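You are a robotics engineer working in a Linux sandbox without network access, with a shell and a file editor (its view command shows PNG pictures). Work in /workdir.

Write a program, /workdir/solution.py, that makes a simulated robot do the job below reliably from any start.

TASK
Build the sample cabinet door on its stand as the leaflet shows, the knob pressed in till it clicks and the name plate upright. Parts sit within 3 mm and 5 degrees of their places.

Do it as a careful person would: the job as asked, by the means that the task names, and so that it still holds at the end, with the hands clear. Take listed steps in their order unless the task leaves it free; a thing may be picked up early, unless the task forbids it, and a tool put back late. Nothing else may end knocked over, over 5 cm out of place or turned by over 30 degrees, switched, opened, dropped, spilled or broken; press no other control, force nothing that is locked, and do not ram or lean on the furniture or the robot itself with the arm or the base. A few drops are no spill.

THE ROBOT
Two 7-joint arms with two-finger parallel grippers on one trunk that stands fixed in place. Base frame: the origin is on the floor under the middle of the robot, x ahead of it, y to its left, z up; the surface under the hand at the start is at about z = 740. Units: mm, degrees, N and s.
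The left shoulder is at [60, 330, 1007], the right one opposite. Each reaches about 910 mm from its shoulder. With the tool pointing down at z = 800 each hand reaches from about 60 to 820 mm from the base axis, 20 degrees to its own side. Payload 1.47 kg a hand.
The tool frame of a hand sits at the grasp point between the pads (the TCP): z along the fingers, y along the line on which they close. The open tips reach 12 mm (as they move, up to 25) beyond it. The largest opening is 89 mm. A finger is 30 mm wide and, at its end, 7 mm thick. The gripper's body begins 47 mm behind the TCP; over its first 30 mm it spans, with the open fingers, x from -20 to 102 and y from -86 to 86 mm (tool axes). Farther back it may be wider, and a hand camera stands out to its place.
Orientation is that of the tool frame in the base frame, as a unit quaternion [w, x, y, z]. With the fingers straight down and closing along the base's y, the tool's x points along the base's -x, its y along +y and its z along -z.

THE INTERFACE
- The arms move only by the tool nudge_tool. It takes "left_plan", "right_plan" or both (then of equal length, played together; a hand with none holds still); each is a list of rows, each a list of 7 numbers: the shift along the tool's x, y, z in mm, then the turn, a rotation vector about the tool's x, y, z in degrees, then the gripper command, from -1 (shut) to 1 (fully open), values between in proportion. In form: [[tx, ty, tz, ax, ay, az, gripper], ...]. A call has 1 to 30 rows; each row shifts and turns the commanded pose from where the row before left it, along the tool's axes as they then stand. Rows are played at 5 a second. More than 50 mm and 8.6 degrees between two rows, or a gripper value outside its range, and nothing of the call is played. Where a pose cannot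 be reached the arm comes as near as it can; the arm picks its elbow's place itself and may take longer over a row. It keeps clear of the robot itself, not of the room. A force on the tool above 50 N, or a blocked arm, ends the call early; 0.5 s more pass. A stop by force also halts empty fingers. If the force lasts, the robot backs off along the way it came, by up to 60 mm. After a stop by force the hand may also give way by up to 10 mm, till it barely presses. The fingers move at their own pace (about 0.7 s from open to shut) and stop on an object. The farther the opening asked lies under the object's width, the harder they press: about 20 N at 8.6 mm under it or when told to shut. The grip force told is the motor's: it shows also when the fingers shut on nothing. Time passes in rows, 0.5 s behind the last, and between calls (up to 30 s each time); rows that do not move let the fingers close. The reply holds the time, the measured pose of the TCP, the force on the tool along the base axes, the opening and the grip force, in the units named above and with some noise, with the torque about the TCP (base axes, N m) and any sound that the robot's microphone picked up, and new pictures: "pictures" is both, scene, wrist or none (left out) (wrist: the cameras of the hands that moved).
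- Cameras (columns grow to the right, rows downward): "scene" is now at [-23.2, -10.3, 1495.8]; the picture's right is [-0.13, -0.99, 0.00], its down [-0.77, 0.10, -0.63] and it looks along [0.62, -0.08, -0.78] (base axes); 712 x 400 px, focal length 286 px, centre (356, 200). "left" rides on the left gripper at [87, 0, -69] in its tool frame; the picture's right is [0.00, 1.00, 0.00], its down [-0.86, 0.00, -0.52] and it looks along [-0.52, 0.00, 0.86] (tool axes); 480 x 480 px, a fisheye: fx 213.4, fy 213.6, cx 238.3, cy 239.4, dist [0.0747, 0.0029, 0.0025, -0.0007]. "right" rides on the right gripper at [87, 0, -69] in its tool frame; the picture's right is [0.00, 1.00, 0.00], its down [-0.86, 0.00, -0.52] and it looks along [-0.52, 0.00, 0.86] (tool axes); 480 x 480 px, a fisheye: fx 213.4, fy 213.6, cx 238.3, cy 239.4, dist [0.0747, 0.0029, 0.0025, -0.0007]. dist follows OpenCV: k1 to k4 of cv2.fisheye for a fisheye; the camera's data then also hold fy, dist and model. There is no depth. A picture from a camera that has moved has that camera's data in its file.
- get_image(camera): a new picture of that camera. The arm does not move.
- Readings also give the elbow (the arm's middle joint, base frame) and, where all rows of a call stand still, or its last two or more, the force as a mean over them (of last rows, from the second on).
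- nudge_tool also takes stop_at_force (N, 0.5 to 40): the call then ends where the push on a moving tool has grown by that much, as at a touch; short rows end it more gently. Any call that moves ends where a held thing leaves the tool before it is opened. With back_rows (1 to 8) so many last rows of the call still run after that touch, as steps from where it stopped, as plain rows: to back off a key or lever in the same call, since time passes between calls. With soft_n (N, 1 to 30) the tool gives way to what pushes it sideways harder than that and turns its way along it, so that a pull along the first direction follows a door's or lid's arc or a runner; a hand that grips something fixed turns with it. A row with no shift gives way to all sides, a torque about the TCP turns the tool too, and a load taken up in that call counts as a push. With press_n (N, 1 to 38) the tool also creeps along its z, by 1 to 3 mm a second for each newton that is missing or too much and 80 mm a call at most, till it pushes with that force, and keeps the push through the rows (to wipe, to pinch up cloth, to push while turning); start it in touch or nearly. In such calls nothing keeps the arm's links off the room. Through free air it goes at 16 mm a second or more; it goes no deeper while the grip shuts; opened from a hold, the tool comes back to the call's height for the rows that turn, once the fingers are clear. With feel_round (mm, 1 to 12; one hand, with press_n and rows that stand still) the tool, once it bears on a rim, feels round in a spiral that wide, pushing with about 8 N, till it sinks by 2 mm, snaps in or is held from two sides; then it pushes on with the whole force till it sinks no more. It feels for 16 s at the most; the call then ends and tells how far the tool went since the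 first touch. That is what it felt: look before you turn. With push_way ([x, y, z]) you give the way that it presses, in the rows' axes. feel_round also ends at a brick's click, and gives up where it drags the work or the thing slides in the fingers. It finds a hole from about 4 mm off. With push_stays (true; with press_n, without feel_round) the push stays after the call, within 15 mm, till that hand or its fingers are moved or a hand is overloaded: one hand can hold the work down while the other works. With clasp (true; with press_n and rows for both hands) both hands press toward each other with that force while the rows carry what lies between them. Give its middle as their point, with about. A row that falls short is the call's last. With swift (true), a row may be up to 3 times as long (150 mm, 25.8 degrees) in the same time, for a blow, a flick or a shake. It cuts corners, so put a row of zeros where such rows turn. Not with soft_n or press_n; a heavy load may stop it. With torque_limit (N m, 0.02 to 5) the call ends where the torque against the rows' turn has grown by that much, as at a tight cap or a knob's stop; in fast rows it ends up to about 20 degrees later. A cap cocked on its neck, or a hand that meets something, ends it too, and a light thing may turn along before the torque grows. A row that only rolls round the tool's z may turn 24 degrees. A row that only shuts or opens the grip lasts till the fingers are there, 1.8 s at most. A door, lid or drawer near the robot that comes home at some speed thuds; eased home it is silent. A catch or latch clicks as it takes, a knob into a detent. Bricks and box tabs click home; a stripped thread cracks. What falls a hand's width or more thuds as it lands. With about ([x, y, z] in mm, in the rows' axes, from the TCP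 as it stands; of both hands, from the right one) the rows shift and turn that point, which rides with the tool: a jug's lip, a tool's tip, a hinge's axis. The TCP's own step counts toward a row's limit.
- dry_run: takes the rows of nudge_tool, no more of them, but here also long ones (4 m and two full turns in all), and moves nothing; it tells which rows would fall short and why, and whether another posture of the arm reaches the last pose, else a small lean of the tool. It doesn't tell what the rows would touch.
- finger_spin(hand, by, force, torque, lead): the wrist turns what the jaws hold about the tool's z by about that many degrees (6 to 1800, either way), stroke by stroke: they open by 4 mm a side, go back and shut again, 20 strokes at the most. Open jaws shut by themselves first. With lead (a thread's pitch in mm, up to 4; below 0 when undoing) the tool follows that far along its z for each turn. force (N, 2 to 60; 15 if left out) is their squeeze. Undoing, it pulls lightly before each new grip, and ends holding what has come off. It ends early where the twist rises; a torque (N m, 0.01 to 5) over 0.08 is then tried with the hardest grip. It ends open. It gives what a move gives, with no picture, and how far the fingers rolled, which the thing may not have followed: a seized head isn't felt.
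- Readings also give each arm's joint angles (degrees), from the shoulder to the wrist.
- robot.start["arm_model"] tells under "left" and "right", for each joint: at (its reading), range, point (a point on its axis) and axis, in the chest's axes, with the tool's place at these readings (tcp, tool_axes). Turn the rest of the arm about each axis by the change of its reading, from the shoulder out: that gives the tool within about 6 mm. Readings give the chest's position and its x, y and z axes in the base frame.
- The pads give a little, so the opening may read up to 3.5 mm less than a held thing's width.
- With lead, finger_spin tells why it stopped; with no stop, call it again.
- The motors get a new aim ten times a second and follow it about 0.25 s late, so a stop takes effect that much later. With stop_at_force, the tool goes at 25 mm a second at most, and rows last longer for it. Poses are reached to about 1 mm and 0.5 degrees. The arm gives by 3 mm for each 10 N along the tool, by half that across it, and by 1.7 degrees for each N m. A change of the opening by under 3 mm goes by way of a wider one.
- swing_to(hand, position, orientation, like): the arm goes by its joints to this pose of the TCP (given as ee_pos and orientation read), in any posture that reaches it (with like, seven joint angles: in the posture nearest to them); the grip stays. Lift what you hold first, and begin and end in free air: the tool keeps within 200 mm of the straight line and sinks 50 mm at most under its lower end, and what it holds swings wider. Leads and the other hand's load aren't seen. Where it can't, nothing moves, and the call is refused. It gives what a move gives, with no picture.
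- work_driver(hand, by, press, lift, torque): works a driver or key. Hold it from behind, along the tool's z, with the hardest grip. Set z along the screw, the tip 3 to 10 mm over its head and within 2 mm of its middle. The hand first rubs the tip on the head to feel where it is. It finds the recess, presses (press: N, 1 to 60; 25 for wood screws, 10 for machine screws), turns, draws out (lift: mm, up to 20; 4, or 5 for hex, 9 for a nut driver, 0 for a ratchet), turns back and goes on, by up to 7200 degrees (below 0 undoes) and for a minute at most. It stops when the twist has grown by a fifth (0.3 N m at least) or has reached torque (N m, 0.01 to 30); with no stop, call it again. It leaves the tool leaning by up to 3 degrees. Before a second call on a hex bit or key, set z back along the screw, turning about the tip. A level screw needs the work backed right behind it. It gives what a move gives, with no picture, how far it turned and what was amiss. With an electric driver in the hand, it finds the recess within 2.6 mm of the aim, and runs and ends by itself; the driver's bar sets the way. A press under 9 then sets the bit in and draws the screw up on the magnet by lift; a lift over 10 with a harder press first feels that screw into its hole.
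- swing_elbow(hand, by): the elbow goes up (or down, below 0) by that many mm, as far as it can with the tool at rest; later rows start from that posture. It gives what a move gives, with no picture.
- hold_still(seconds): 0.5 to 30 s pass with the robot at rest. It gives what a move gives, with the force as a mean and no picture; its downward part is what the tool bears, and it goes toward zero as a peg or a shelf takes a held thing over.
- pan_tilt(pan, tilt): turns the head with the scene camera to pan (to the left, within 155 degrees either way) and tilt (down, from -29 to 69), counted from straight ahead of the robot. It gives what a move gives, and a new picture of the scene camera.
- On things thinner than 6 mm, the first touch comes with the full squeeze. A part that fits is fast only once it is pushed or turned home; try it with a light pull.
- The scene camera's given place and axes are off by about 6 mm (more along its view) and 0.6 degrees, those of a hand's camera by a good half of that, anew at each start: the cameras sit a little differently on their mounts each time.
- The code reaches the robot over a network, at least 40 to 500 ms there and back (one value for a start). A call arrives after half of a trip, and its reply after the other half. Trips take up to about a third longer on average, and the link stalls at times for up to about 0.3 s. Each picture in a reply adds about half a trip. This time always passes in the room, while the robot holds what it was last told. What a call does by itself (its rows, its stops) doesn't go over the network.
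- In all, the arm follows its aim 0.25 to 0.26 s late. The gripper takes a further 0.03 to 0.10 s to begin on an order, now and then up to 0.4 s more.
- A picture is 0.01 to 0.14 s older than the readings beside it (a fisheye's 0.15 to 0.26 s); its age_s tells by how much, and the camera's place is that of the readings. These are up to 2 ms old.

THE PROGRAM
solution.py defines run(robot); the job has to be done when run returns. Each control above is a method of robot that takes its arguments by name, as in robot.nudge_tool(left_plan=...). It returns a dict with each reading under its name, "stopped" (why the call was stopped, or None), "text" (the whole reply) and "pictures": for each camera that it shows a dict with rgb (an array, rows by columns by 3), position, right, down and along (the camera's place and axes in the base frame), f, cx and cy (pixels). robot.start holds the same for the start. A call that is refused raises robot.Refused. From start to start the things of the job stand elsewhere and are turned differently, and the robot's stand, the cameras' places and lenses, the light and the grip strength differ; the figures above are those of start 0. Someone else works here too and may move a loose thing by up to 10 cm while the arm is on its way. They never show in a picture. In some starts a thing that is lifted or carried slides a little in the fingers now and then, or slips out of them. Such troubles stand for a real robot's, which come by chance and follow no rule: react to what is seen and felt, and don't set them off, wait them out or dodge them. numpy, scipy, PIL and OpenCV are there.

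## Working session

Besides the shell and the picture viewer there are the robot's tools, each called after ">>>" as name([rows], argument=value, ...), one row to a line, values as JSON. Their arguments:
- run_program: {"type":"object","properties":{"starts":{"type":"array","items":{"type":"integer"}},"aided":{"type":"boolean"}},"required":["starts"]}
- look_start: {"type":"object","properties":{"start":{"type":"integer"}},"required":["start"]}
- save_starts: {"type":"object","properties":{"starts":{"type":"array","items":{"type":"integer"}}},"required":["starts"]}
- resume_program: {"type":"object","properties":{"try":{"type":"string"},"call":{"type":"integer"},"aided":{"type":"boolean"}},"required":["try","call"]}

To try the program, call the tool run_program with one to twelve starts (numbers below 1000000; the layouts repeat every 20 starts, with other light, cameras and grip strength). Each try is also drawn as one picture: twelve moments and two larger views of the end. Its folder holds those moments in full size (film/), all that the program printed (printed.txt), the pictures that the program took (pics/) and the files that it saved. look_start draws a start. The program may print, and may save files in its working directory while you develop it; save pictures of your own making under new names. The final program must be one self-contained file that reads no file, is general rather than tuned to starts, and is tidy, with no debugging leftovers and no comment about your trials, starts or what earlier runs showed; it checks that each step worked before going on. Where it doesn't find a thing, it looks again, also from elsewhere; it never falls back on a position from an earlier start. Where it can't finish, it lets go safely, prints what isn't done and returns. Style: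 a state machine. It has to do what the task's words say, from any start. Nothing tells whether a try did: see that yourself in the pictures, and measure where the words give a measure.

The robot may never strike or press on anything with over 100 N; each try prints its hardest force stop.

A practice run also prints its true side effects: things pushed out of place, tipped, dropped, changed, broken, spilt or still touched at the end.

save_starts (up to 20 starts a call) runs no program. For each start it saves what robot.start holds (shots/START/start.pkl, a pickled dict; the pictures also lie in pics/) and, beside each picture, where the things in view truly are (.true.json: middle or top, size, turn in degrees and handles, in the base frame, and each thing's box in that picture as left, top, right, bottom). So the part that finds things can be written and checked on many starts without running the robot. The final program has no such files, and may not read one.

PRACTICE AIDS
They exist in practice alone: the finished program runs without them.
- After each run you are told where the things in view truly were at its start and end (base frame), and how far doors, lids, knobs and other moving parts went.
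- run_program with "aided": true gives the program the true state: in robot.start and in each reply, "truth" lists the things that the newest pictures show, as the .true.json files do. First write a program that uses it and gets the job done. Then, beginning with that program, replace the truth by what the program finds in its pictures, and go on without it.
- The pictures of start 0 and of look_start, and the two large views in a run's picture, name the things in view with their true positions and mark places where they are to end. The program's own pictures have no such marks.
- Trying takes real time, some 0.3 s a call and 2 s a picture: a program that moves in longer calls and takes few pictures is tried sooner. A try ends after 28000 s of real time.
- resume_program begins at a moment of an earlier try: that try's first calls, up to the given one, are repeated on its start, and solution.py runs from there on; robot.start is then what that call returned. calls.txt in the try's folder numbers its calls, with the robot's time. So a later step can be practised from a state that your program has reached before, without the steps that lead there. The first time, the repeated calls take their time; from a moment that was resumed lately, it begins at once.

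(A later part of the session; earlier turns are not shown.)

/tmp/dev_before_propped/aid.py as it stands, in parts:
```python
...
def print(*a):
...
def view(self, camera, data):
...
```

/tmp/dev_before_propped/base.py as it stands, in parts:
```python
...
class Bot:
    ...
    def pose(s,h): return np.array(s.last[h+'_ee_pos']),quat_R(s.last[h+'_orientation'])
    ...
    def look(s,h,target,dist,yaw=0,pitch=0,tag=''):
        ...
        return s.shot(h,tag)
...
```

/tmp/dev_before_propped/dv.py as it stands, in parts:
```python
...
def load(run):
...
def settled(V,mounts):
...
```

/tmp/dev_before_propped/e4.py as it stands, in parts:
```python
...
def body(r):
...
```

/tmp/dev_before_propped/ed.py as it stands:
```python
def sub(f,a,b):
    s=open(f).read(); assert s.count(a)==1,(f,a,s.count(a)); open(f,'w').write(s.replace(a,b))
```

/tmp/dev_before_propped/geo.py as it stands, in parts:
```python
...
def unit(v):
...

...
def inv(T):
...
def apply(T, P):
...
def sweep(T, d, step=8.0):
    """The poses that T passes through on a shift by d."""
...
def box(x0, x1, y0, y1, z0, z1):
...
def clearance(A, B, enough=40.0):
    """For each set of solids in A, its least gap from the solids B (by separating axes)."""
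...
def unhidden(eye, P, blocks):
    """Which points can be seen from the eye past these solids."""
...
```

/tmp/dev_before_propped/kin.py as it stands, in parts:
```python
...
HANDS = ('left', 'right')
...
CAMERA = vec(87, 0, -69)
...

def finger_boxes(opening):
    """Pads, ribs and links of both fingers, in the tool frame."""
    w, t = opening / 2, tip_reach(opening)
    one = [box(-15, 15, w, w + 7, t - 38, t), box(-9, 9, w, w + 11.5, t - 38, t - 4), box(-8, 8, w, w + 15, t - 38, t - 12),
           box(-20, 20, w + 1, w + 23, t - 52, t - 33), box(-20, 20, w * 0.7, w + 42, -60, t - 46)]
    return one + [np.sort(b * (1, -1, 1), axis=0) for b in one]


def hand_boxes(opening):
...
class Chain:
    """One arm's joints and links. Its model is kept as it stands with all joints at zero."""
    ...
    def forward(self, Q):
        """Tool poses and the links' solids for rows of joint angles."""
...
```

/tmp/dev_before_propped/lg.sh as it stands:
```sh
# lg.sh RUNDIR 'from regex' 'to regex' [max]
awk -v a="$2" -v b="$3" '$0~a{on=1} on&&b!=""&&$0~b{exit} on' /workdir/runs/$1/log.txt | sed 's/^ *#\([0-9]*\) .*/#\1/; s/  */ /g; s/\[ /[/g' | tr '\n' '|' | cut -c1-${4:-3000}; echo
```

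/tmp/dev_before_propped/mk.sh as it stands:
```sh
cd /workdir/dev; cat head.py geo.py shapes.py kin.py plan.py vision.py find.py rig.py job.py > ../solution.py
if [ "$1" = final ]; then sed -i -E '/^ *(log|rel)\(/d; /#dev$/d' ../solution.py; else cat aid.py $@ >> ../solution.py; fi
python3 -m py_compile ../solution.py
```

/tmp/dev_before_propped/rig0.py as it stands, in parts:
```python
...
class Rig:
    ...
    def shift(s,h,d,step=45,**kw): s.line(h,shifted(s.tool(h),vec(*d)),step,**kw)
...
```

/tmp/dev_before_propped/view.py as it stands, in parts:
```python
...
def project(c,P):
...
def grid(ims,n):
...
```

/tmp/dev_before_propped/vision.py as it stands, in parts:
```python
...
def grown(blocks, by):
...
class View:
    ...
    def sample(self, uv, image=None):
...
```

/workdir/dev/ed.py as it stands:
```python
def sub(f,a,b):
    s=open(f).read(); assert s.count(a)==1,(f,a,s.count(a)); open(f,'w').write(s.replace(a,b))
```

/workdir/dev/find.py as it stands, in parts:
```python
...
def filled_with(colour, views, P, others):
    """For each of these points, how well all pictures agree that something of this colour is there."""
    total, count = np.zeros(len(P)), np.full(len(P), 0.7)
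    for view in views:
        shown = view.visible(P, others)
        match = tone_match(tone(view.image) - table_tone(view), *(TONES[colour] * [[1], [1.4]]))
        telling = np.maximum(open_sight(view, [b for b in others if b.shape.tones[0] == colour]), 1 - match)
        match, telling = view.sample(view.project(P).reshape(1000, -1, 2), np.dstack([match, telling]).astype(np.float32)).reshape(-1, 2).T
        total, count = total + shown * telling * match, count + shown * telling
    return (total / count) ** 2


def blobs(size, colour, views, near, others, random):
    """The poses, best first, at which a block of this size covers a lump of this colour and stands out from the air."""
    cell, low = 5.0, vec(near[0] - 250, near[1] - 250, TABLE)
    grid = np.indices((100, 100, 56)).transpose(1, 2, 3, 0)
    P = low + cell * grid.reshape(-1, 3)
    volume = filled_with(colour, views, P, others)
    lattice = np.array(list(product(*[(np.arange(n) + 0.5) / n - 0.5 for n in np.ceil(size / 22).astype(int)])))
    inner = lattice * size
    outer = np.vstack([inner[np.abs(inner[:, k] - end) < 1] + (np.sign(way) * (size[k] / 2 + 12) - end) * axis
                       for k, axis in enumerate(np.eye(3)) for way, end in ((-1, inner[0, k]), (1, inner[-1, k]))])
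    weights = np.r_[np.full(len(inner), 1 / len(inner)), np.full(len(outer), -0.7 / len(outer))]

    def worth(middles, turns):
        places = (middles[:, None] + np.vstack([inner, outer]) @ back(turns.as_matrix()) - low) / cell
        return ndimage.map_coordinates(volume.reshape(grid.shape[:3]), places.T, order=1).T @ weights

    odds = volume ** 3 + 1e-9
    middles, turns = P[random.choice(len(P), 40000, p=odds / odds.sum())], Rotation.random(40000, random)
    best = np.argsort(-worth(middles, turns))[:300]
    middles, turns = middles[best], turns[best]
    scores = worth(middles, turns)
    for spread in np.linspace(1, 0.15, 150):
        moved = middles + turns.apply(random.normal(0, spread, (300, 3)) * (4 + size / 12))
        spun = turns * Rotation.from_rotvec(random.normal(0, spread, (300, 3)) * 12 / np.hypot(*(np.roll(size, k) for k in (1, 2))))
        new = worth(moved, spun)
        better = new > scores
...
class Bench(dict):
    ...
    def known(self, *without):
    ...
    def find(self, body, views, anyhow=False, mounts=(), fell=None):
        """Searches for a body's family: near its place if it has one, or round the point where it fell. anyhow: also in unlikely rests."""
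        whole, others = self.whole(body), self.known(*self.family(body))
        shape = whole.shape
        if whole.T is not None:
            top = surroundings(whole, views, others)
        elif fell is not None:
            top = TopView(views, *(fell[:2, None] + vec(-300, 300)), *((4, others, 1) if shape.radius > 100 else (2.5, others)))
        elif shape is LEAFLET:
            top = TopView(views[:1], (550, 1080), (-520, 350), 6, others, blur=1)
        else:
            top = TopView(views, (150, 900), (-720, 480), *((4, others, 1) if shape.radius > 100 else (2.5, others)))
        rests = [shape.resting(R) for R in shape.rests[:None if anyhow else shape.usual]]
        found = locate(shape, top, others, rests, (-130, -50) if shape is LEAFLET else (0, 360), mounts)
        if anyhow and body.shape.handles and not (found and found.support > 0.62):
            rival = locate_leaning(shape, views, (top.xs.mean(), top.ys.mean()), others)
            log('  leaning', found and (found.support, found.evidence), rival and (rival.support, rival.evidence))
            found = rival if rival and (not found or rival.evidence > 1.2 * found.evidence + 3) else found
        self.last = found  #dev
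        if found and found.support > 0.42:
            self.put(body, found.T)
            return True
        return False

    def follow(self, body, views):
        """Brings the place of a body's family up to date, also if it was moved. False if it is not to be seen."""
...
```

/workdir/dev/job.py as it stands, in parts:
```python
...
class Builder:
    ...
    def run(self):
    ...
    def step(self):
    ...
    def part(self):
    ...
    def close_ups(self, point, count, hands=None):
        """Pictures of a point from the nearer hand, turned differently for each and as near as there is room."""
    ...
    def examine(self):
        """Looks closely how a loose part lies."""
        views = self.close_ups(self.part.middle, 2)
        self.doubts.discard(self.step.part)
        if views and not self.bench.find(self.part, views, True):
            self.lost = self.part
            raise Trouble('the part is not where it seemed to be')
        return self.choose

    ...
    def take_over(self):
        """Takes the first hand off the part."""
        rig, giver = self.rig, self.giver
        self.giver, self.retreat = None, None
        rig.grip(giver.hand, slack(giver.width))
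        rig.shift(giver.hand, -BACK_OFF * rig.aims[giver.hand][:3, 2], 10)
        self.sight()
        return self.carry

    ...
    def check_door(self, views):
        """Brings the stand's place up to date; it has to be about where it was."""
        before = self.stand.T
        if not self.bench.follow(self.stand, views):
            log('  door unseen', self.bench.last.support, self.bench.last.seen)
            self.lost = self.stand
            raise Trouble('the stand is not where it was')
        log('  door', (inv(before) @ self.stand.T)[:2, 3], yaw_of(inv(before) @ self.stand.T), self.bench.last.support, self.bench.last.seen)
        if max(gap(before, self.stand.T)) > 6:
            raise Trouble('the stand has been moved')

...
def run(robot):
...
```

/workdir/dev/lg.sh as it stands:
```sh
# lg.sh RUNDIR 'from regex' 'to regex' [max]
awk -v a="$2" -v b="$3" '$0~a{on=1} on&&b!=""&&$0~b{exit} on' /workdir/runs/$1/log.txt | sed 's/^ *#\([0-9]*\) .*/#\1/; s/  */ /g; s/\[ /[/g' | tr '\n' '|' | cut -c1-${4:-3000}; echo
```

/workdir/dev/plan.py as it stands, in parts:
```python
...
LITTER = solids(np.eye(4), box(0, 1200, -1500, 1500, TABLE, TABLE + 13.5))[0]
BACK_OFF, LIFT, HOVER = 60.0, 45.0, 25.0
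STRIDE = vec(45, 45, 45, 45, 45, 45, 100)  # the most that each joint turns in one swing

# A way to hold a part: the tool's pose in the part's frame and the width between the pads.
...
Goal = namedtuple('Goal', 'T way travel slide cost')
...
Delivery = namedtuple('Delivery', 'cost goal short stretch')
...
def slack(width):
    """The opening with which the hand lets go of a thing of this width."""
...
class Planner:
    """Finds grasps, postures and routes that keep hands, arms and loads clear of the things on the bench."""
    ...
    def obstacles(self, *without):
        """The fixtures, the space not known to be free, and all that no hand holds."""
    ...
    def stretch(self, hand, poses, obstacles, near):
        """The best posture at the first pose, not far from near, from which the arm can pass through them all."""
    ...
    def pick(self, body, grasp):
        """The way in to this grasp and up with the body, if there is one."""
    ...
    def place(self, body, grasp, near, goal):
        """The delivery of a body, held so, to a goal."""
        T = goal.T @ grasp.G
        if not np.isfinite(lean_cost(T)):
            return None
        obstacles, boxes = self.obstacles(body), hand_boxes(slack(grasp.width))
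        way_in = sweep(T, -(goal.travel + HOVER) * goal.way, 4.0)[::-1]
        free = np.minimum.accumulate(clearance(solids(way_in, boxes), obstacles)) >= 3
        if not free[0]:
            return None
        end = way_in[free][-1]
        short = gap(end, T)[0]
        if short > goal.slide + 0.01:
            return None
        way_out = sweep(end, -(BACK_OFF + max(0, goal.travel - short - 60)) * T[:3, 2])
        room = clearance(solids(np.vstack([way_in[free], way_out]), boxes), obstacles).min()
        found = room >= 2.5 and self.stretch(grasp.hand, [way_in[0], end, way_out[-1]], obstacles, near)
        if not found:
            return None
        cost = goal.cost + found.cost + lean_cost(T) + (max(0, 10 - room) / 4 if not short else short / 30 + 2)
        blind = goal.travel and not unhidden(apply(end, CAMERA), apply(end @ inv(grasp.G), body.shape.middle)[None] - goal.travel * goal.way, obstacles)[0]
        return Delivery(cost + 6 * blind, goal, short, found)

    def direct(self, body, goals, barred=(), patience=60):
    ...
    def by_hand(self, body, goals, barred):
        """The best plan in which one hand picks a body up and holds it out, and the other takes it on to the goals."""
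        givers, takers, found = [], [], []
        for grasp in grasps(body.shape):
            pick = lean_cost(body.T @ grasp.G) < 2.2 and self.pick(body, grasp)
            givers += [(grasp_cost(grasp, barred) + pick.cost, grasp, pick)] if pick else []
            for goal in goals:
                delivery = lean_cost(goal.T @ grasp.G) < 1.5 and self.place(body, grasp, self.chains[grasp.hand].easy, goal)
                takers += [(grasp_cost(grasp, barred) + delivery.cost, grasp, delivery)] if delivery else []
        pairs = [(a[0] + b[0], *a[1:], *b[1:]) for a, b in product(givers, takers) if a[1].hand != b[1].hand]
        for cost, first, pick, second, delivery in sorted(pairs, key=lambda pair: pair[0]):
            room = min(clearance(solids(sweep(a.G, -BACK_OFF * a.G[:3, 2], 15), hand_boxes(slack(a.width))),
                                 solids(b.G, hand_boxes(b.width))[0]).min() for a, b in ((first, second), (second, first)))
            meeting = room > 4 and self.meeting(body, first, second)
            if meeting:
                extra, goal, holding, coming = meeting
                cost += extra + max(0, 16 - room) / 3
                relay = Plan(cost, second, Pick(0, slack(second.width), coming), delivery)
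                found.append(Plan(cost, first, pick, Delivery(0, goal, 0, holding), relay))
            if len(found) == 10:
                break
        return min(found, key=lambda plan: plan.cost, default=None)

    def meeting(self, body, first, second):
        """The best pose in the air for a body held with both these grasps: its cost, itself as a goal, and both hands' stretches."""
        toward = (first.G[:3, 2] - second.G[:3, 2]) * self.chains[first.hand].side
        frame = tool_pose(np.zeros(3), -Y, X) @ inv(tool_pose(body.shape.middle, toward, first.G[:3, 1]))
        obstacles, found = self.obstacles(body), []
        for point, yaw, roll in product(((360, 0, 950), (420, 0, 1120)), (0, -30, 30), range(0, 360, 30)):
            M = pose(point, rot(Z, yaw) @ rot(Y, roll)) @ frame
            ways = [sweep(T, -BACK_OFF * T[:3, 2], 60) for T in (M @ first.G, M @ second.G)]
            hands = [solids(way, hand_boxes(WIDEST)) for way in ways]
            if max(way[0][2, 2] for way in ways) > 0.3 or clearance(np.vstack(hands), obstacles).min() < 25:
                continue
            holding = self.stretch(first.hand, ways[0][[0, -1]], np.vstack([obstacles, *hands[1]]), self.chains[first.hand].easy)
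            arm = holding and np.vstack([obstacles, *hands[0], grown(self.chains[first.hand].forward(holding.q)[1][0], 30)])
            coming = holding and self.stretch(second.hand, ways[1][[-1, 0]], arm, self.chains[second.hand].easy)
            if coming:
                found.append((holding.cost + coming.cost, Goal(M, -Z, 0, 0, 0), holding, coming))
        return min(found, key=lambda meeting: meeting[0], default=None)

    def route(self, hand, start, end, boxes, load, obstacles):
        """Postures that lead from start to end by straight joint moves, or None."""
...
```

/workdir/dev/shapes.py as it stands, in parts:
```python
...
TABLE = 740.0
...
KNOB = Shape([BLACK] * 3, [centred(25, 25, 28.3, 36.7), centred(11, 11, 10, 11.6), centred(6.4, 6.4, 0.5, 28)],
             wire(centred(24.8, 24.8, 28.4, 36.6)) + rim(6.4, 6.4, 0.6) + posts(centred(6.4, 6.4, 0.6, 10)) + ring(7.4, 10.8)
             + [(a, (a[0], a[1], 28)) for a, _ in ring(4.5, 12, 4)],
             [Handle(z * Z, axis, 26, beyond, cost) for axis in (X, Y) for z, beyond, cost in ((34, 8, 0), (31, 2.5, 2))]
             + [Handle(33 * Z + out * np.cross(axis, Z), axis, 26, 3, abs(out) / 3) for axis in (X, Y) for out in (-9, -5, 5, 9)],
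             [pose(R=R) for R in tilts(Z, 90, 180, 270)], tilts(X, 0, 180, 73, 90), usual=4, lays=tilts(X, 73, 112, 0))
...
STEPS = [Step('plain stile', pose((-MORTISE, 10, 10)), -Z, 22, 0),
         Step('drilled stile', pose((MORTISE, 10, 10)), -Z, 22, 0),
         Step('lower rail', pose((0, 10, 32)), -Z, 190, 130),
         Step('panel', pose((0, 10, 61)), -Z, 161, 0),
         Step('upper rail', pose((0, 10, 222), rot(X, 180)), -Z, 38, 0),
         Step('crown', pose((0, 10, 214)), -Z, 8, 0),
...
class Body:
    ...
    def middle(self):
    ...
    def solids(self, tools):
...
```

View /workdir/v.png

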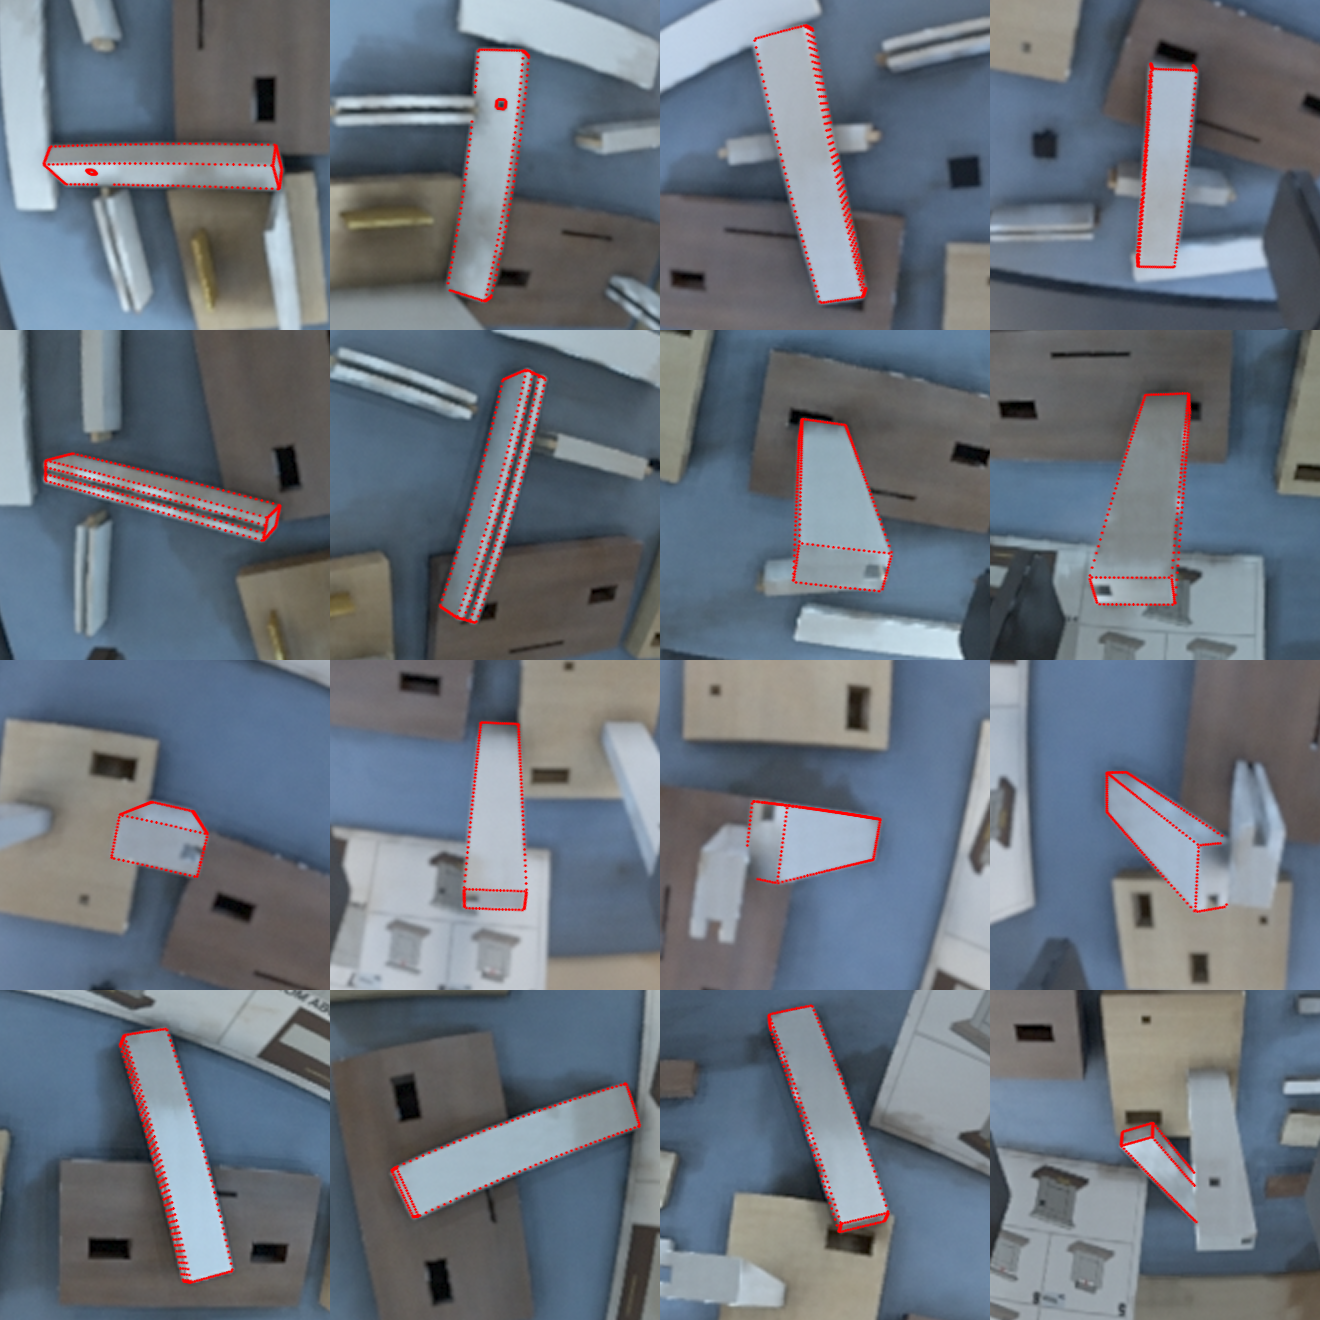

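```bash
cd /workdir/dev; python3 - <<'E'
from ed import sub
sub('find.py','''    total, count = np.zeros(len(P)), np.full(len(P), 0.7)
''','''    total, count = 0.0, 0.7
''')
sub('find.py','''        match, telling = view.sample(view.project(P).reshape(1000, -1, 2), np.dstack([match, telling]).astype(np.float32)).reshape(-1, 2).T
''','''        match, telling = np.moveaxis(view.sample(view.project(P), np.dstack([match, telling])), -1, 0)
''')
sub('find.py','''    grid = np.indices((100, 100, 56)).transpose(1, 2, 3, 0)
    P = low + cell * grid.reshape(-1, 3)
''','''    P = low + cell * np.moveaxis(np.indices((100, 100, 56)), 0, -1)
''')
sub('find.py','''volume.reshape(grid.shape[:3]), places.T''','''volume, places.T''')
sub('find.py','''    odds = volume ** 3 + 1e-9
    middles, turns = P[random.choice(len(P), 40000, p=odds / odds.sum())], Rotation.random(40000, random)''','''    odds = volume.ravel() ** 3 + 1e-9
    middles, turns = random.choice(P.reshape(-1, 3), 40000, p=odds / odds.sum()), Rotation.random(40000, random)''')
sub('find.py','found.support > 0.62','found.support > 0.72')
E
cat > t26.py <<'E'
from dv import *
V,m=load('32.11'); settled(V,m); d=V[0].raw
s0=pickle.load(open('/workdir/shots/11/start.pkl','rb')); chest=pose(s0['chest position'],np.array(s0['chest axes']).T)
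chains={h:Chain(d['model'][h],chest) for h in HANDS}
B=V[25].bench(); P=Planner(chains,B); b=B['plain stile']; st=STEPS[0]; S=B['stand'].T
ys = np.concatenate([apply(x.T, x.shape.corners)[:, 1] for x in B.known(B['leaflet']) if not x.hand])
P.unknown=[box(200, 1100, *span, TABLE, TABLE + 105) for span in ((ys.max() + 60, 1200), (-1200, ys.min() - 60))]
goals=[Goal(S@st.seat@u,S[:3,:3]@st.way,st.travel,st.slide,0) for u in b.shape.turns]
p=P.by_hand(b,goals,[]); print(p.cost,p.delivery.stretch.q,V[30].raw['joints'])
b.T=p.delivery.goal.T; r=p.relay; J=V[30].raw['joints']
arm=np.vstack([solids(V[30].tools['left'],hand_boxes(38))[0],chains['left'].forward(J['left'])[1][0]])
obs=np.vstack([P.obstacles(),grown(arm,10)])
print('taker',r.pick.stretch.q,r.pick.stretch.T, 'giver', V[30].tools['left'])
for q in (J['right'],r.pick.stretch.q):
    T,l=chains['right'].forward(q); print(clearance(l[:,2:],obs),clearance(solids(T,hand_boxes(33)),obs))
for k in range(3):
    t=time.time(); print(P.route('right',J['right'],r.pick.stretch.q,hand_boxes(33),None,obs),time.time()-t)
E
OMP_NUM_THREADS=1 python3 t26.py
```

```text
12.990453106110131 [ 54.49 -22.24 -35.53 129.27  52.4   65.74 -66.  ] {'left': array([ 52.1, -21.6, -33.7, 129. ,  53.1,  66.7, -66.3]), 'right': array([  11.4,  -59.9,  -18.9,  134.8,  -16.8,  103.2, -122.4])}
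taker [ 86.4  -36.37 -58.07 122.26  30.53  58.47  33.  ] [[   0.92   -0.36   -0.13  429.66]
 [  -0.08   -0.5     0.86  -62.86]
 [  -0.38   -0.78   -0.49 1155.84]
 [   0.      0.      0.      1.  ]] giver [[   0.5    -0.86   -0.13  406.7 ]
 [  -0.49   -0.15   -0.86   54.4 ]
 [   0.71    0.49   -0.49 1113.5 ]
 [   0.      0.      0.      1.  ]]
[40.] [40.]
[40.] [2.04]
None 12.982150554656982
None 6.717367887496948
None 12.277487993240356
```

```bash
cd /workdir/dev; python3 - <<'E'
from ed import sub
sub('plan.py','''BACK_OFF, LIFT, HOVER = 60.0, 45.0, 25.0
''','''BACK_OFF, LIFT, HOVER = 60.0, 45.0, 25.0
APART = 140.0  # how far the hands keep from the part before and after a hand-over
''')
sub('plan.py','''clearance(solids(sweep(a.G, -BACK_OFF * a.G[:3, 2], 15), hand_boxes(slack(a.width))),''','''clearance(solids(sweep(a.G, -APART * a.G[:3, 2], 15), hand_boxes(slack(a.width))),''')
sub('plan.py','''            ways = [sweep(T, -BACK_OFF * T[:3, 2], 60) for T in (M @ first.G, M @ second.G)]
''','''            ways = [sweep(T, -APART * T[:3, 2], 80) for T in (M @ first.G, M @ second.G)]
''')
sub('plan.py','''self.stretch(first.hand, ways[0][[0, -1]], ''','''self.stretch(first.hand, ways[0], ''')
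sub('plan.py','''self.stretch(second.hand, ways[1][[-1, 0]], arm''','''self.stretch(second.hand, ways[1][::-1], arm''')
sub('job.py','''rig.shift(giver.hand, -BACK_OFF * rig.aims[giver.hand][:3, 2], 10)''','''rig.shift(giver.hand, -APART * rig.aims[giver.hand][:3, 2], 10)''')
sub('plan.py','''        blind = goal.travel and not unhidden(apply(end, CAMERA), apply(end @ inv(grasp.G), body.shape.middle)[None] - goal.travel * goal.way, obstacles)[0]
        return Delivery(cost + 6 * blind, goal, short, found)
''','''        middle, foot = apply(end @ inv(grasp.G), np.array([body.shape.middle, 0 * Z])) - goal.travel * goal.way
        seen = unhidden(apply(end, CAMERA), middle[None], obstacles)[0] and in_picture(apply(inv(end), foot))
        return Delivery(cost + 6 * (goal.travel and not seen), goal, short, found)
''')
sub('kin.py','''def finger_boxes(opening):''','''def in_picture(point):
    """Whether a point in the tool frame shows in the hand camera's picture."""
    way = unit(point - CAMERA)
    return way @ (-0.52, 0, 0.86) > 0.5 and way @ (-0.86, 0, -0.52) < 0.55


def finger_boxes(opening):''')
sub('job.py','''        if not self.bench.follow(self.stand, views):
            log''','''        if not self.bench.follow(self.stand, views) and not self.bench.follow(self.stand, [self.rig.look('scene')]):
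            log''')
sub('job.py','''        views = self.close_ups(self.part.middle, 2)
        self.doubts.discard(self.step.part)
        if views and not self.bench.find(self.part, views, True):
            self.lost = self.part''','''        part, views = self.part, self.close_ups(self.part.middle, 2)
        self.doubts.discard(self.step.part)
        if views and not (self.bench.find(part, views, True) if part.shape is KNOB else self.bench.follow(part, views)):
            self.lost = part''')
E
export OMP_NUM_THREADS=1; python3 t26.py & python3 - <<'E'
# does the new blind test change the plans of the normal layouts?
import subprocess,os
print(subprocess.run('ONLY=stile,rail,panel,crown,knob,name python3 t2.py 0 5 12 15',shell=True,capture_output=True,text=True,cwd='/workdir/dev').stdout)
E
wait
```

```text
14.952646441767525 [ 54.49 -22.24 -35.53 129.27  52.4   65.74 -66.  ] {'left': array([ 52.1, -21.6, -33.7, 129. ,  53.1,  66.7, -66.3]), 'right': array([  11.4,  -59.9,  -18.9,  134.8,  -16.8,  103.2, -122.4])}
taker [ 84.38 -36.   -69.07 100.78  26.61  83.85  33.  ] [[   0.92   -0.36   -0.13  469.92]
 [  -0.08   -0.5     0.86 -200.69]
 [  -0.38   -0.78   -0.49 1225.55]
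 [   0.      0.      0.      1.  ]] giver [[   0.5    -0.86   -0.13  406.7 ]
 [  -0.49   -0.15   -0.86   54.4 ]
 [   0.71    0.49   -0.49 1113.5 ]
 [   0.      0.      0.      1.  ]]
[40.] [40.]
[40.] [40.]
[[  11.4   -59.9   -18.9   134.8   -16.8   103.2  -122.4 ]
 [  84.38  -36.    -69.07  100.78   26.61   83.85   33.  ]] 0.02872633934020996
[[  11.4   -59.9   -18.9   134.8   -16.8   103.2  -122.4 ]
 [  84.38  -36.    -69.07  100.78   26.61   83.85   33.  ]] 0.02895355224609375
[[  11.4   -59.9   -18.9   134.8   -16.8   103.2  -122.4 ]
 [  84.38  -36.    -69.07  100.78   26.61   83.85   33.  ]] 0.028879404067993164
0 EARLY(19.0) NONE | plain l19/45 6.7 l30/30 | drill r19/45 7.5 l30/30 | lower r19/45 13.9 l0/0 s107 | panel r6/32 3.3 l15/15 | upper r19/35 3.4 l15/15 | crown r45/61 3.4 l0/0 | knob l26/42 19.0 l45/45(15s) | name  r70/89 5.8 l20/20
5 plain r19/45 6.4 l30/30 | drill l19/45 4.3 l15/15 | lower r19/45 14.4 l0/0 s107 | panel r6/32 2.5 l15/15 | upper r19/45 2.8 l0/0 | crown r45/61 3.2 l0/0 | knob l26/52 14.8 l45/90(14s) | name  r70/89 9.8 l20/20
12 EARLY(None) l26/42 26.9 l0/68 s10 | plain r19/45 6.3 l30/30 | drill l19/45 5.5 l15/15 | lower r19/45 13.9 l0/0 s107 | panel r6/32 2.1 l15/15 | upper r19/45 2.6 l0/0 | crown r45/61 2.5 l0/0 | knob l26/42 13.2 l22/90 | name  r70/89 8.8 l20/20
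15 plain r19/45 12.1 l45/45 | drill l38/64 6.8 l30/30 | lower r19/35 15.9 l15/15 s95 | panel r6/32 3.1 l15/15 | upper r19/35 7.3 l0/0 | crown r45/61 5.1 l15/15 | knob l26/52 6.6 l30/60 | name  r70/89 12.3 l20/20
```

```bash
cd /workdir/dev; python3 - <<'E'
from ed import sub
sub('plan.py','''        middle, foot = apply(end @ inv(grasp.G), np.array([body.shape.middle, 0 * Z])) - goal.travel * goal.way
        seen = unhidden(apply(end, CAMERA), middle[None], obstacles)[0] and in_picture(apply(inv(end), foot))
''','''        mouth = apply(end @ inv(grasp.G), body.shape.middle) - goal.travel * goal.way
        seen = unhidden(apply(end, CAMERA), mouth[None], obstacles)[0] and in_picture(inv(grasp.G)[:3, 3])
''')
sub('plan.py','''                cost += extra + max(0, 16 - room) / 3
''','''                cost += 3 + extra + max(0, 16 - room) / 3
''')
E
export OMP_NUM_THREADS=1 ONLY=stile,rail,panel,crown,knob,name; python3 t2.py 0 5 7 > /tmp/a.txt & python3 t2.py 12 15 18; wait; cat /tmp/a.txt
echo "DROP = ONLY = ('plain stile', 'drilled stile'); PICK = 0; SEED = 0" > x5.py; sh mk.sh e11.py x5.py
```

```text
12 EARLY(None) l26/42 26.9 l0/68 s10 | plain r19/45 6.3 l30/30 | drill l19/45 5.5 l15/15 | lower r19/45 7.9 l0/0 s107 | panel r6/32 1.3 l0/0 | upper r19/45 1.3 l0/0 | crown r45/61 2.5 l0/0 | knob l26/42 13.2 l22/90 | name  r70/89 8.8 l20/20
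15 plain r19/45 12.1 l45/45 | drill l38/64 6.8 l30/30 | lower r19/35 9.9 l15/15 s95(11s) | panel r6/32 3.1 l15/15 | upper r19/35 6.4 l15/15 | crown r45/61 5.1 l15/15 | knob l26/52 6.6 l30/60 | name  r70/89 12.3 l20/20
18 plain r19/45 5.2 l0/0 | drill r19/45 4.8 l0/0 | lower r19/27 14.5 l15/15 s99(9s) | panel r6/32 3.5 l0/0 | upper r19/35 4.5 l0/0 | crown r45/61 4.7 l0/0 | knob r26/34 13.9 l60/30(10s) | name  r70/89 7.3 l20/20
0 EARLY(19.0) NONE | plain l19/45 6.7 l30/30 | drill r19/45 7.5 l30/30 | lower r19/45 7.9 l0/0 s107 | panel r6/32 3.3 l0/0 | upper r19/45 2.5 l0/0 | crown r45/61 3.4 l0/0 | knob l26/42 19.0 l45/45(19s) | name  r70/89 5.8 l20/20
5 plain r19/45 6.4 l30/30 | drill l19/45 4.3 l15/15 | lower r19/45 8.4 l0/0 s107 | panel r6/32 1.6 l0/0 | upper r19/45 1.5 l0/0 | crown r45/61 3.2 l0/0 | knob l26/52 14.8 l45/90(17s) | name  r70/89 9.8 l20/20
7 EARLY(16.4) NONE | plain r19/45 10.1 l30/30 | drill l19/45 5.2 l0/0 | lower l19/35 11.8 l15/15 s95 | panel r6/32 1.9 l0/0 | upper r19/45 2.1 l0/0 | crown r45/61 3.3 l0/0 | knob l26/52 16.4 l60/90(44s) | name  r70/89 12.5 l20/20
```

>>> run_program(starts=[2,3,11], aided=true)

```text
start 2: the program ran to its end; ended at 930 s after 389 calls; force stops 0; side effects: none; picture: runs/033_start2/film.png
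truly, at the start (base frame, mm): sample stand middle [498.0, -82.0, 756.0], turned -91.0 degrees; plain stile middle [578.0, 124.0, 854.0], turned -96.0 degrees; drilled stile middle [532.0, 195.0, 854.0], turned -96.0 degrees; door rail middle [362.0, -290.0, 759.0], turned -84.0 degrees; door rail middle [351.0, -45.0, 759.0], turned -75.0 degrees; door panel middle [524.0, -297.0, 814.0], turned -84.0 degrees; crown moulding middle [276.0, -142.0, 751.0], turned -92.0 degrees; name plate middle [450.0, -305.0, 773.0], turned -84.0 degrees; square knob middle [397.0, 183.0, 758.0], turned 136.0 degrees; stile holder middle [523.0, 163.0, 755.0], turned -96.0 degrees; slate strip middle [476.0, 287.0, 746.0], turned -87.0 degrees; amber strip middle [526.0, 287.0, 746.0], turned -94.0 degrees; pearl strip middle [576.0, 287.0, 746.0], turned -88.0 degrees; square stone tile middle [641.0, 287.0, 746.0], turned -96.0 degrees; black strip middle [491.0, 427.0, 746.0], turned -88.0 degrees; copper strip middle [551.0, 427.0, 746.0], turned -89.0 degrees
truly, at the end (base frame, mm): sample stand middle [498.0, -82.0, 756.0], turned -91.0 degrees; plain stile middle [510.0, -6.0, 856.0], turned -91.0 degrees; drilled stile middle [682.0, 331.0, 759.0], turned 89.0 degrees; door rail middle [362.0, -290.0, 759.0], turned -84.0 degrees; door rail middle [351.0, -45.0, 759.0], turned -75.0 degrees; door panel middle [524.0, -297.0, 814.0], turned -84.0 degrees; crown moulding middle [276.0, -142.0, 751.0], turned -92.0 degrees; name plate middle [450.0, -305.0, 773.0], turned -84.0 degrees; square knob middle [397.0, 183.0, 758.0], turned 136.0 degrees; wick cup middle [516.0, -436.0, 769.0], turned -90.0 degrees; black strip middle [491.0, 427.0, 746.0], turned -88.0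 degrees; wick cup middle [516.0, -518.0, 769.0], turned -90.0 degrees
plain stile: the left hand lost its load
drilled stile: the left hand lost its load
drilled stile: the fingers met something
drilled stile: the fingers met something
drilled stile: the fingers met something
drilled stile: the fingers met something
drilled stile: the fingers met something
drilled stile: the fingers met something
drilled stile: the fingers met something
drilled stile: the fingers met something
Not done: drilled stile

start 3: the program ran to its end; ended at 685 s after 459 calls; force stops 0; side effects: none; picture: runs/033_start3/film.png
truly, at the start (base frame, mm): sample stand middle [479.0, -129.0, 756.0], turned -99.0 degrees; plain stile middle [603.0, 66.0, 854.0], turned -91.0 degrees; drilled stile middle [552.0, 133.0, 854.0], turned -91.0 degrees; door rail middle [289.0, 45.0, 759.0], turned 103.0 degrees; door rail middle [365.0, -83.0, 759.0], turned -88.0 degrees; door panel middle [488.0, -356.0, 814.0], turned -96.0 degrees; crown moulding middle [274.0, -172.0, 751.0], turned 106.0 degrees; name plate middle [413.0, -349.0, 773.0], turned -96.0 degrees; square knob middle [392.0, 49.0, 758.0], turned -84.0 degrees; stile holder middle [546.0, 100.0, 755.0], turned -91.0 degrees; panel holder middle [453.0, -353.0, 754.0], turned -96.0 degrees; slate strip middle [476.0, 237.0, 746.0], turned -87.0 degrees; amber strip middle [526.0, 237.0, 746.0], turned -94.0 degrees; pearl strip middle [576.0, 237.0, 746.0], turned -88.0 degrees; square stone tile middle [641.0, 237.0, 746.0], turned -96.0 degrees; black strip middle [491.0, 377.0, 746.0], turned -88.0 degrees
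truly, at the end (base frame, mm): sample stand middle [479.0, -129.0, 756.0], turned -99.0 degrees; plain stile middle [501.0, -55.0, 856.0], turned -98.0 degrees; drilled stile middle [477.0, -205.0, 856.0], turned 81.0 degrees; door rail middle [289.0, 45.0, 759.0], turned 103.0 degrees; door rail middle [365.0, -83.0, 759.0], turned -88.0 degrees; door panel middle [488.0, -356.0, 814.0], turned -96.0 degrees; crown moulding middle [274.0, -172.0, 751.0], turned 106.0 degrees; name plate middle [413.0, -349.0, 773.0], turned -96.0 degrees; square knob middle [392.0, 49.0, 758.0], turned -84.0 degrees; panel holder middle [453.0, -353.0, 754.0], turned -96.0 degrees; wick cup middle [516.0, -486.0, 769.0], turned -90.0 degrees; black strip middle [491.0, 377.0, 746.0], turned -88.0 degrees
plain stile: the left hand lost its load
drilled stile: the right hand lost its load
drilled stile: the part does not go in
The door is built.

start 11: the program ran to its end; ended at 485 s after 343 calls; force stops 0; side effects: none; picture: runs/033_start11/film.png
truly, at the start (base frame, mm): sample stand middle [538.0, -181.0, 756.0], turned -91.0 degrees; plain stile middle [653.0, -2.0, 854.0], turned -89.0 degrees; drilled stile middle [599.0, 63.0, 854.0], turned -89.0 degrees; door rail middle [419.0, -10.0, 759.0], turned 3.0 degrees; door rail middle [418.0, -116.0, 759.0], turned -89.0 degrees; door panel middle [566.0, -411.0, 814.0], turned -90.0 degrees; crown moulding middle [328.0, -193.0, 751.0], turned -87.0 degrees; name plate middle [491.0, -410.0, 773.0], turned -90.0 degrees; square knob middle [467.0, 134.0, 750.0], turned 37.0 degrees; amber strip middle [471.0, 202.0, 746.0], turned -83.0 degrees; slate strip middle [526.0, 187.0,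 746.0], turned -87.0 degrees; panel holder middle [531.0, -410.0, 754.0], turned -90.0 degrees; stile holder middle [595.0, 30.0, 755.0], turned -89.0 degrees; pearl strip middle [626.0, 187.0, 746.0], turned -88.0 degrees; black strip middle [541.0, 327.0, 746.0], turned -88.0 degrees
truly, at the end (base frame, mm): sample stand middle [538.0, -181.0, 756.0], turned -91.0 degrees; plain stile middle [549.0, -105.0, 856.0], turned -91.0 degrees; drilled stile middle [547.0, -257.0, 856.0], turned -91.0 degrees; door rail middle [419.0, -10.0, 759.0], turned 3.0 degrees; door rail middle [418.0, -116.0, 759.0], turned -89.0 degrees; door panel middle [566.0, -411.0, 814.0], turned -90.0 degrees; crown moulding middle [328.0, -193.0, 751.0], turned -87.0 degrees; name plate middle [491.0, -410.0, 773.0], turned -90.0 degrees; square knob middle [467.0, 134.0, 750.0], turned 37.0 degrees
plain stile: the part does not go in
drilled stile: the part met something before its joint
drilled stile: the part met something before its joint
drilled stile: the part met something before its joint
drilled stile: the part met something before its joint
drilled stile: the part met something before its joint
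The door is built.
```

```bash
cd /workdir/dev; cat > lf.sh <<'E'
# lf.sh RUNDIR from [to] [max]: compact log
sh /workdir/dev/lg.sh $1 "$2" "$3" 60000 | sed 's/pool \[[^|]*|//g; s/ blobs [^|]*|//g; s/np.float64//g; s/\(\.[0-9][0-9]\)[0-9]*/\1/g; s/survey \[[^|]*|/survey|/g; s/aligned[^|]*| entered[^|]*|/p/g; s/ free [^|]*|//g; s/\(#[0-9]*\)\(|#[0-9]*\)*|\(#[0-9]*\)/\1-\3/g; s/ ! swing_to[^|]*|/ !swing|/g' | cut -c1-${4:-4000}
E
for s in 2 3 11; do sh lf.sh 033_start$s DROP '' 3500; done
```

```text
DROP plain stile [502.6 -13.7 1014.5]|PRINT plain stile: the left hand lost its load|#17-#18| sits 2.9 0.47 0.18 222.93|#19-#24|  leaning None ((0.76), (287.89))|survey|#25-#26|== plain stile right 19 2.99 lean [15.1 15. ] 0.0 22 fence 2 t 281.5|#27| seen 0.3 0.54 0.77 76.53|#28| seen 0.3 0.2 0.51 101.13| grip 18.8 27.7|#29-#30| held [0.2 0.3 0.8] [0.5 -0.3 0.1] 0.76 115.24 115.24 |#31-#32| held [0.2 0.3 0.5] [0.5 -0.1 0.1] 0.82 118.95 118.95 | door [0.4 0.1] -0.06 0.66 102.44|#33-#34| held [0.2 0.5 0.5] [0.3 -0.2 0.2] 0.79 114.37 114.37 | door [-0.2 0. ] 0.06 0.58 103.74| p p on [0.4 -0. 1.1] [0.9, -0.3, -0.4]| on [-0.1 -0.3 0.4] [-0.4, -0.5, 0.1]| pressed [-0. 0.6 0.3] [-2.1, -2.5, 10.5]|#35| sits 0.59 0.68 0.75 73.39|== drilled stile left 19 7.02 lean [30. 30.] 0.0 22 fence 2 t 345.1|#36| seen 1.66 0.51 0.83 173.15|#37| seen 1.01 0.19 0.87 191.37| grip 18.9 27.8|#38-#39| held [-0.3 0.7 0.1] [0. 0.2 0.1] 0.84 104.03 104.03 |DROP drilled stile [635.6 190.1 1017.8]|PRINT drilled stile: the left hand lost its load|#40-#46|  leaning ((0.57), (177.45)) ((0.76), (374.61))|survey|#47-#48|== drilled stile left 19 9.77 lean [2.2 45. ] 0 0 fence 2 t 484.0|#49| seen 0.15 0.08 0.78 190.52| touch [-0.7, 0.9, 1.1] [-0.2 -0.3 15.1]|PRINT drilled stile: the fingers met something|#50-#51|==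 drilled stile left 19 16.9 lean [2.2 45. ] 0 0 fence 2 t 539.9|#52| seen 1.12 0.11 0.78 189.99| touch [-0.1, 0.4, 0.8] [0.1 0.4 7.8]|PRINT drilled stile: the fingers met something|#53-#54|== drilled stile left 19 20.83 lean [2.2 45. ] 0 0 fence 2 t 600.7|#55| seen 0.07 0.03 0.81 190.45| touch [-0.7, 0.2, 1.9] [-0.5 0.8 7.9]|PRINT drilled stile: the fingers met something|#56-#57|== drilled stile left 19 20.9 lean [2.2 45. ] 0 0 fence 2 t 652.5|#58| seen 0.99 0.04 0.78 190.03| touch [0.0, 0.3, 1.9] [-0.6 0.6 7.8]|PRINT drilled stile: the fingers met something|#59-#60|== drilled stile left 19 24.83 lean [2.2 45. ] 0 0 fence 2 t 713.0|#61| seen 0.25 0.08 0.83 190.49| touch [-2.1, -0.1, 2.0] [-0.9 0.3 7.8]|PRINT drilled stile: the fingers met something|#62-#63|== drilled stile left 19 24.9 lean [2.2 45. ] 0 0 fence 2 t 764.4|#64| seen 0.65 0.05 0.76 190.11| touch [-0.2, 0.1, 1.1] [-0.2 0.3 7.8]|PRINT drilled stile: the fingers met something|#65-#66|== drilled stile left 19 28.83 lean [2.2 45. ] 0 0 fence 2 t 824.8|#67| seen 0.36 0.12 0.81 190.58| touch [-1.1, -0.7, 1.1] [-0.6 0.7 7.8]|PRINT drilled stile: the fingers met something|#68-#69|== drilled stile left 19 28.9 lean [2.2 45. ] 0 0 fence 2 t 875.9|#70| seen 0.5 0.04 0.77 190.15| touch [-0.8, 0.1, 1.9] [-0.1 1.4 7.6]|PRINT drilled stile: the fingers met something|PRINT Not done: drilled stile|

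DROP plain stile [568. 20.8 993.7]|PRINT plain stile: the left hand lost its load|#17-#22|  leaning None ((0.78), (264.60))|survey|#23-#24|== plain stile right 19 4.03 lean [14.9 15. ] 0.0 22 fence 2 t 262.4|#25| seen 0.3 1.25 0.77 70.65|#26| seen 0.85 0.47 0.61 109.53| grip 19.4 28.1|#27-#28| held [-0.8 0.6 0.5] [0.1 0.4 0.3] 0.75 103.79 103.79 |#29-#30| held [-0.6 0.3 0.5] [0.2 0.3 0.2] 0.86 118.64 118.64 | door [0.5 0. ] 0.09 0.67 91.87|#31-#32| held [0. 0.7 0.9] [0.2 0.1 0.3] 0.8 110.35 110.35 | door [-0.1 0.1] -0.01 0.64 94.72| p p on [-0.3 -0.3 1.1] [-0.4, 0.3, 1.3]| on [-0.6 -0.1 1.1] [-0.4, 0.3, 4.2]| pressed [-1.1 0.2 1.1] [-1.5, -1.8, 11.9]|#33| sits 0.68 0.24 0.77 66.95|== drilled stile right 19 7.33 lean [30. 30.] 0.0 22 fence 2 t 332.7|#34| seen 0.59 0.61 0.7 131.21|#35| seen 0.37 0.37 0.73 164.37| grip 18.9 27.6|#36-#37| held [-0. 0.3 0.1] [0.7 0.3 0. ] 0.63 67.61 67.61 |DROP drilled stile [630.6 -54.4 1032.1]|PRINT drilled stile: the right hand lost its load|#38-#44|survey|#45-#46|== drilled stile right 19 15.73 lean [15. 75.] 0.0 22 fence 2 t 442.6|#47| seen 1.87 0.01 0.86 107.86|#48| seen 0.18 0.07 0.82 98.76| grip 19.3 27.1|#49-#50| held [0.2 -1.1 -0.1] [-0.3 -0.1 -0.5] 0.91 92.87 92.87 |#51-#52| held [0.5 0.6 -0.3] [0.1 3.2 -0.1] 0.77 109.2 121.26 SLID| door [0.1 0.3] 0.36 0.73 92.09|#53-#54| held [0.4 -0.1 0.3] [-0.1 -0.1 -0.1] 0.79 121.53 121.53 | door [-0.5 -0.1] -0.08 0.73 141.2| p p#55-#56| held [-0.1 -0.1 0.1] [-0. 0. -0.1] 0.8 120.71 120.71 | p p p p p p#57-#58| held [0.4 0.3 -0.2] [-0. -0.1 -0.1] 0.8 125.49 125.49 | p p p p p p#59-#60| held [-0.1 0.1 -0. ] [-0.1 -0.3 -0.1] 0.8 125.19 125.19 | p p p p p pPRINT drilled stile: the part does not go in|#61-#62| held [0.5 -0.2 0.2] [0. -0.1 0. ] 0.79 123.68 123.68 | door [0.2 -0.4] -0.26 0.75 114.17|#63-#64|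 held [0.2 0. 0. ] [0. -0.3 -0.1] 0.8 125.58 125.58 | door [0.1 0.3] 0.06 0.71 141.2| p p#65-#66| held [0.4 0. -0.2] [0.1 -0.2 -0.1] 0.81 126.85 126.85 | p p on [-1.9 -1.2 -0.4] [0.1, 0.7, 0.1]| pressed [-1.8 -0.4 -0.7] [-1.6, -1.7, 10.6]|#67| sits 0.24 0.19 0.88 98.15|PRINT The door is built.|

DROP plain stile [645.5 -19.4 1005.7]|#17-#18| held [1.2 0.1 -0.3] [1.2 22.3 -0.2] 0.61 23.59 89.67 SLID| door [-0.4 0.2] 0.1 0.77 56.05|#19-#20| held [0.2 0.2 -0. ] [0.1 -0.1 0.1] 0.58 80.45 80.45 | door [0.2 -0.1] -0.2 0.76 126.09| p p#21-#22| held [0.3 0.1 0. ] [0.3 -0. 0.1] 0.59 82.52 82.52 | p p p p p p#23-#24| held [0. -0.1 0.1] [1. 0.1 0. ] 0.58 81.73 81.73 | p p p p p p#25-#26| held [0.3 0. 0.1] [1.1 0.7 0.1] 0.56 78.7 78.7 | p p p p p pPRINT plain stile: the part does not go in|#27-#28| held [0.1 -0.2 24.5] [-0.2 -0.1 -0.1] 0.66 76.03 89.03 SLID| door [-0.4 -0.1] -0.09 0.74 135.69|#29-#30| held [-0.1 -0. -0.2] [-0.1 0.1 -0. ] 0.71 95.17 95.17 | door [0.4 0.1] 0.03 0.77 121.8| p on [0.9 -0.3 -0.2] [0.5, 0.5, -1.2]| pressed [0.2 0.7 -0.4] [-2.0, -2.5, 11.2]|#31| sits 2.3 0.53 0.9 71.79|== drilled stile right 19 6.34 lean [30. 30.] 0.0 22 fence 2 t 335.0|#32| seen 0.23 0.13 0.74 147.65|#33| seen 0.27 0.36 0.68 174.52| grip 18.6 28.3|#34-#35| held [-1.3 0.2 2.9] [-0.2 -0.2 -0. ] 0.71 75.73 81.51 SLID|DROP drilled stile [568.5 -220.2 1004.8]|#36-#37| held [2.6 0.5 12.7] [-0.6 13.8 0.1] 0.47 43.55 95.75 SLID| door [0. 0.] -0.18 0.77 273.44|PRINT drilled stile: the part met something before its joint|#38-#39| held [0.2 0.4 0.9] [-0.6 3.7 0.1] 0.51 95.78 108.14 SLID| door [-0.2 0.2] 0.01 0.76 289.62|PRINT drilled stile: the part met something before its joint|#40-#41| held [-0.5 0.3 0.1] [-0.7 -1.1 0.1] 0.5 98.08 103.83 SLID| door [-0.3 0.1] 0.1 0.75 298.35|PRINT drilled stile: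 the part met something before its joint|#42-#43| held [-0.2 -0.1 0. ] [-0.1 -0.1 -0.1] 0.52 109.15 109.15 | door [0.6 -0.2] -0.12 0.74 294.17|PRINT drilled stile: the part met something before its joint|#44-#45| held [-0.1 -0.3 -0.2] [0.1 -0.4 -0.1] 0.52 109.32 109.32 | door [0. -0.2] 0.03 0.71 297.26|PRINT drilled stile: the part met something before its joint|#46-#47| held [0. -0. 15.6] [-1.2 -1.2 -0.1] 0.66 107.33 125.35 SLID| door [-0.4 0. ] 0.03 0.69 300.04|#48-#49| held [0.1 -0.1 -0.3] [-0.3 -0.3 0. ] 0.7 130.99 130.99 | door [0.1 0.2] -0.01 0.72 297.72| p p on [-0.9 0.7 0.6] [0.4, -0.6, -1.7]| pressed [-1. 3.3 -0.3] [-0.1, -0.2, 10.8]|#50| sits 1.86 0.46 0.85 70.42|PRINT The door is built.|
```

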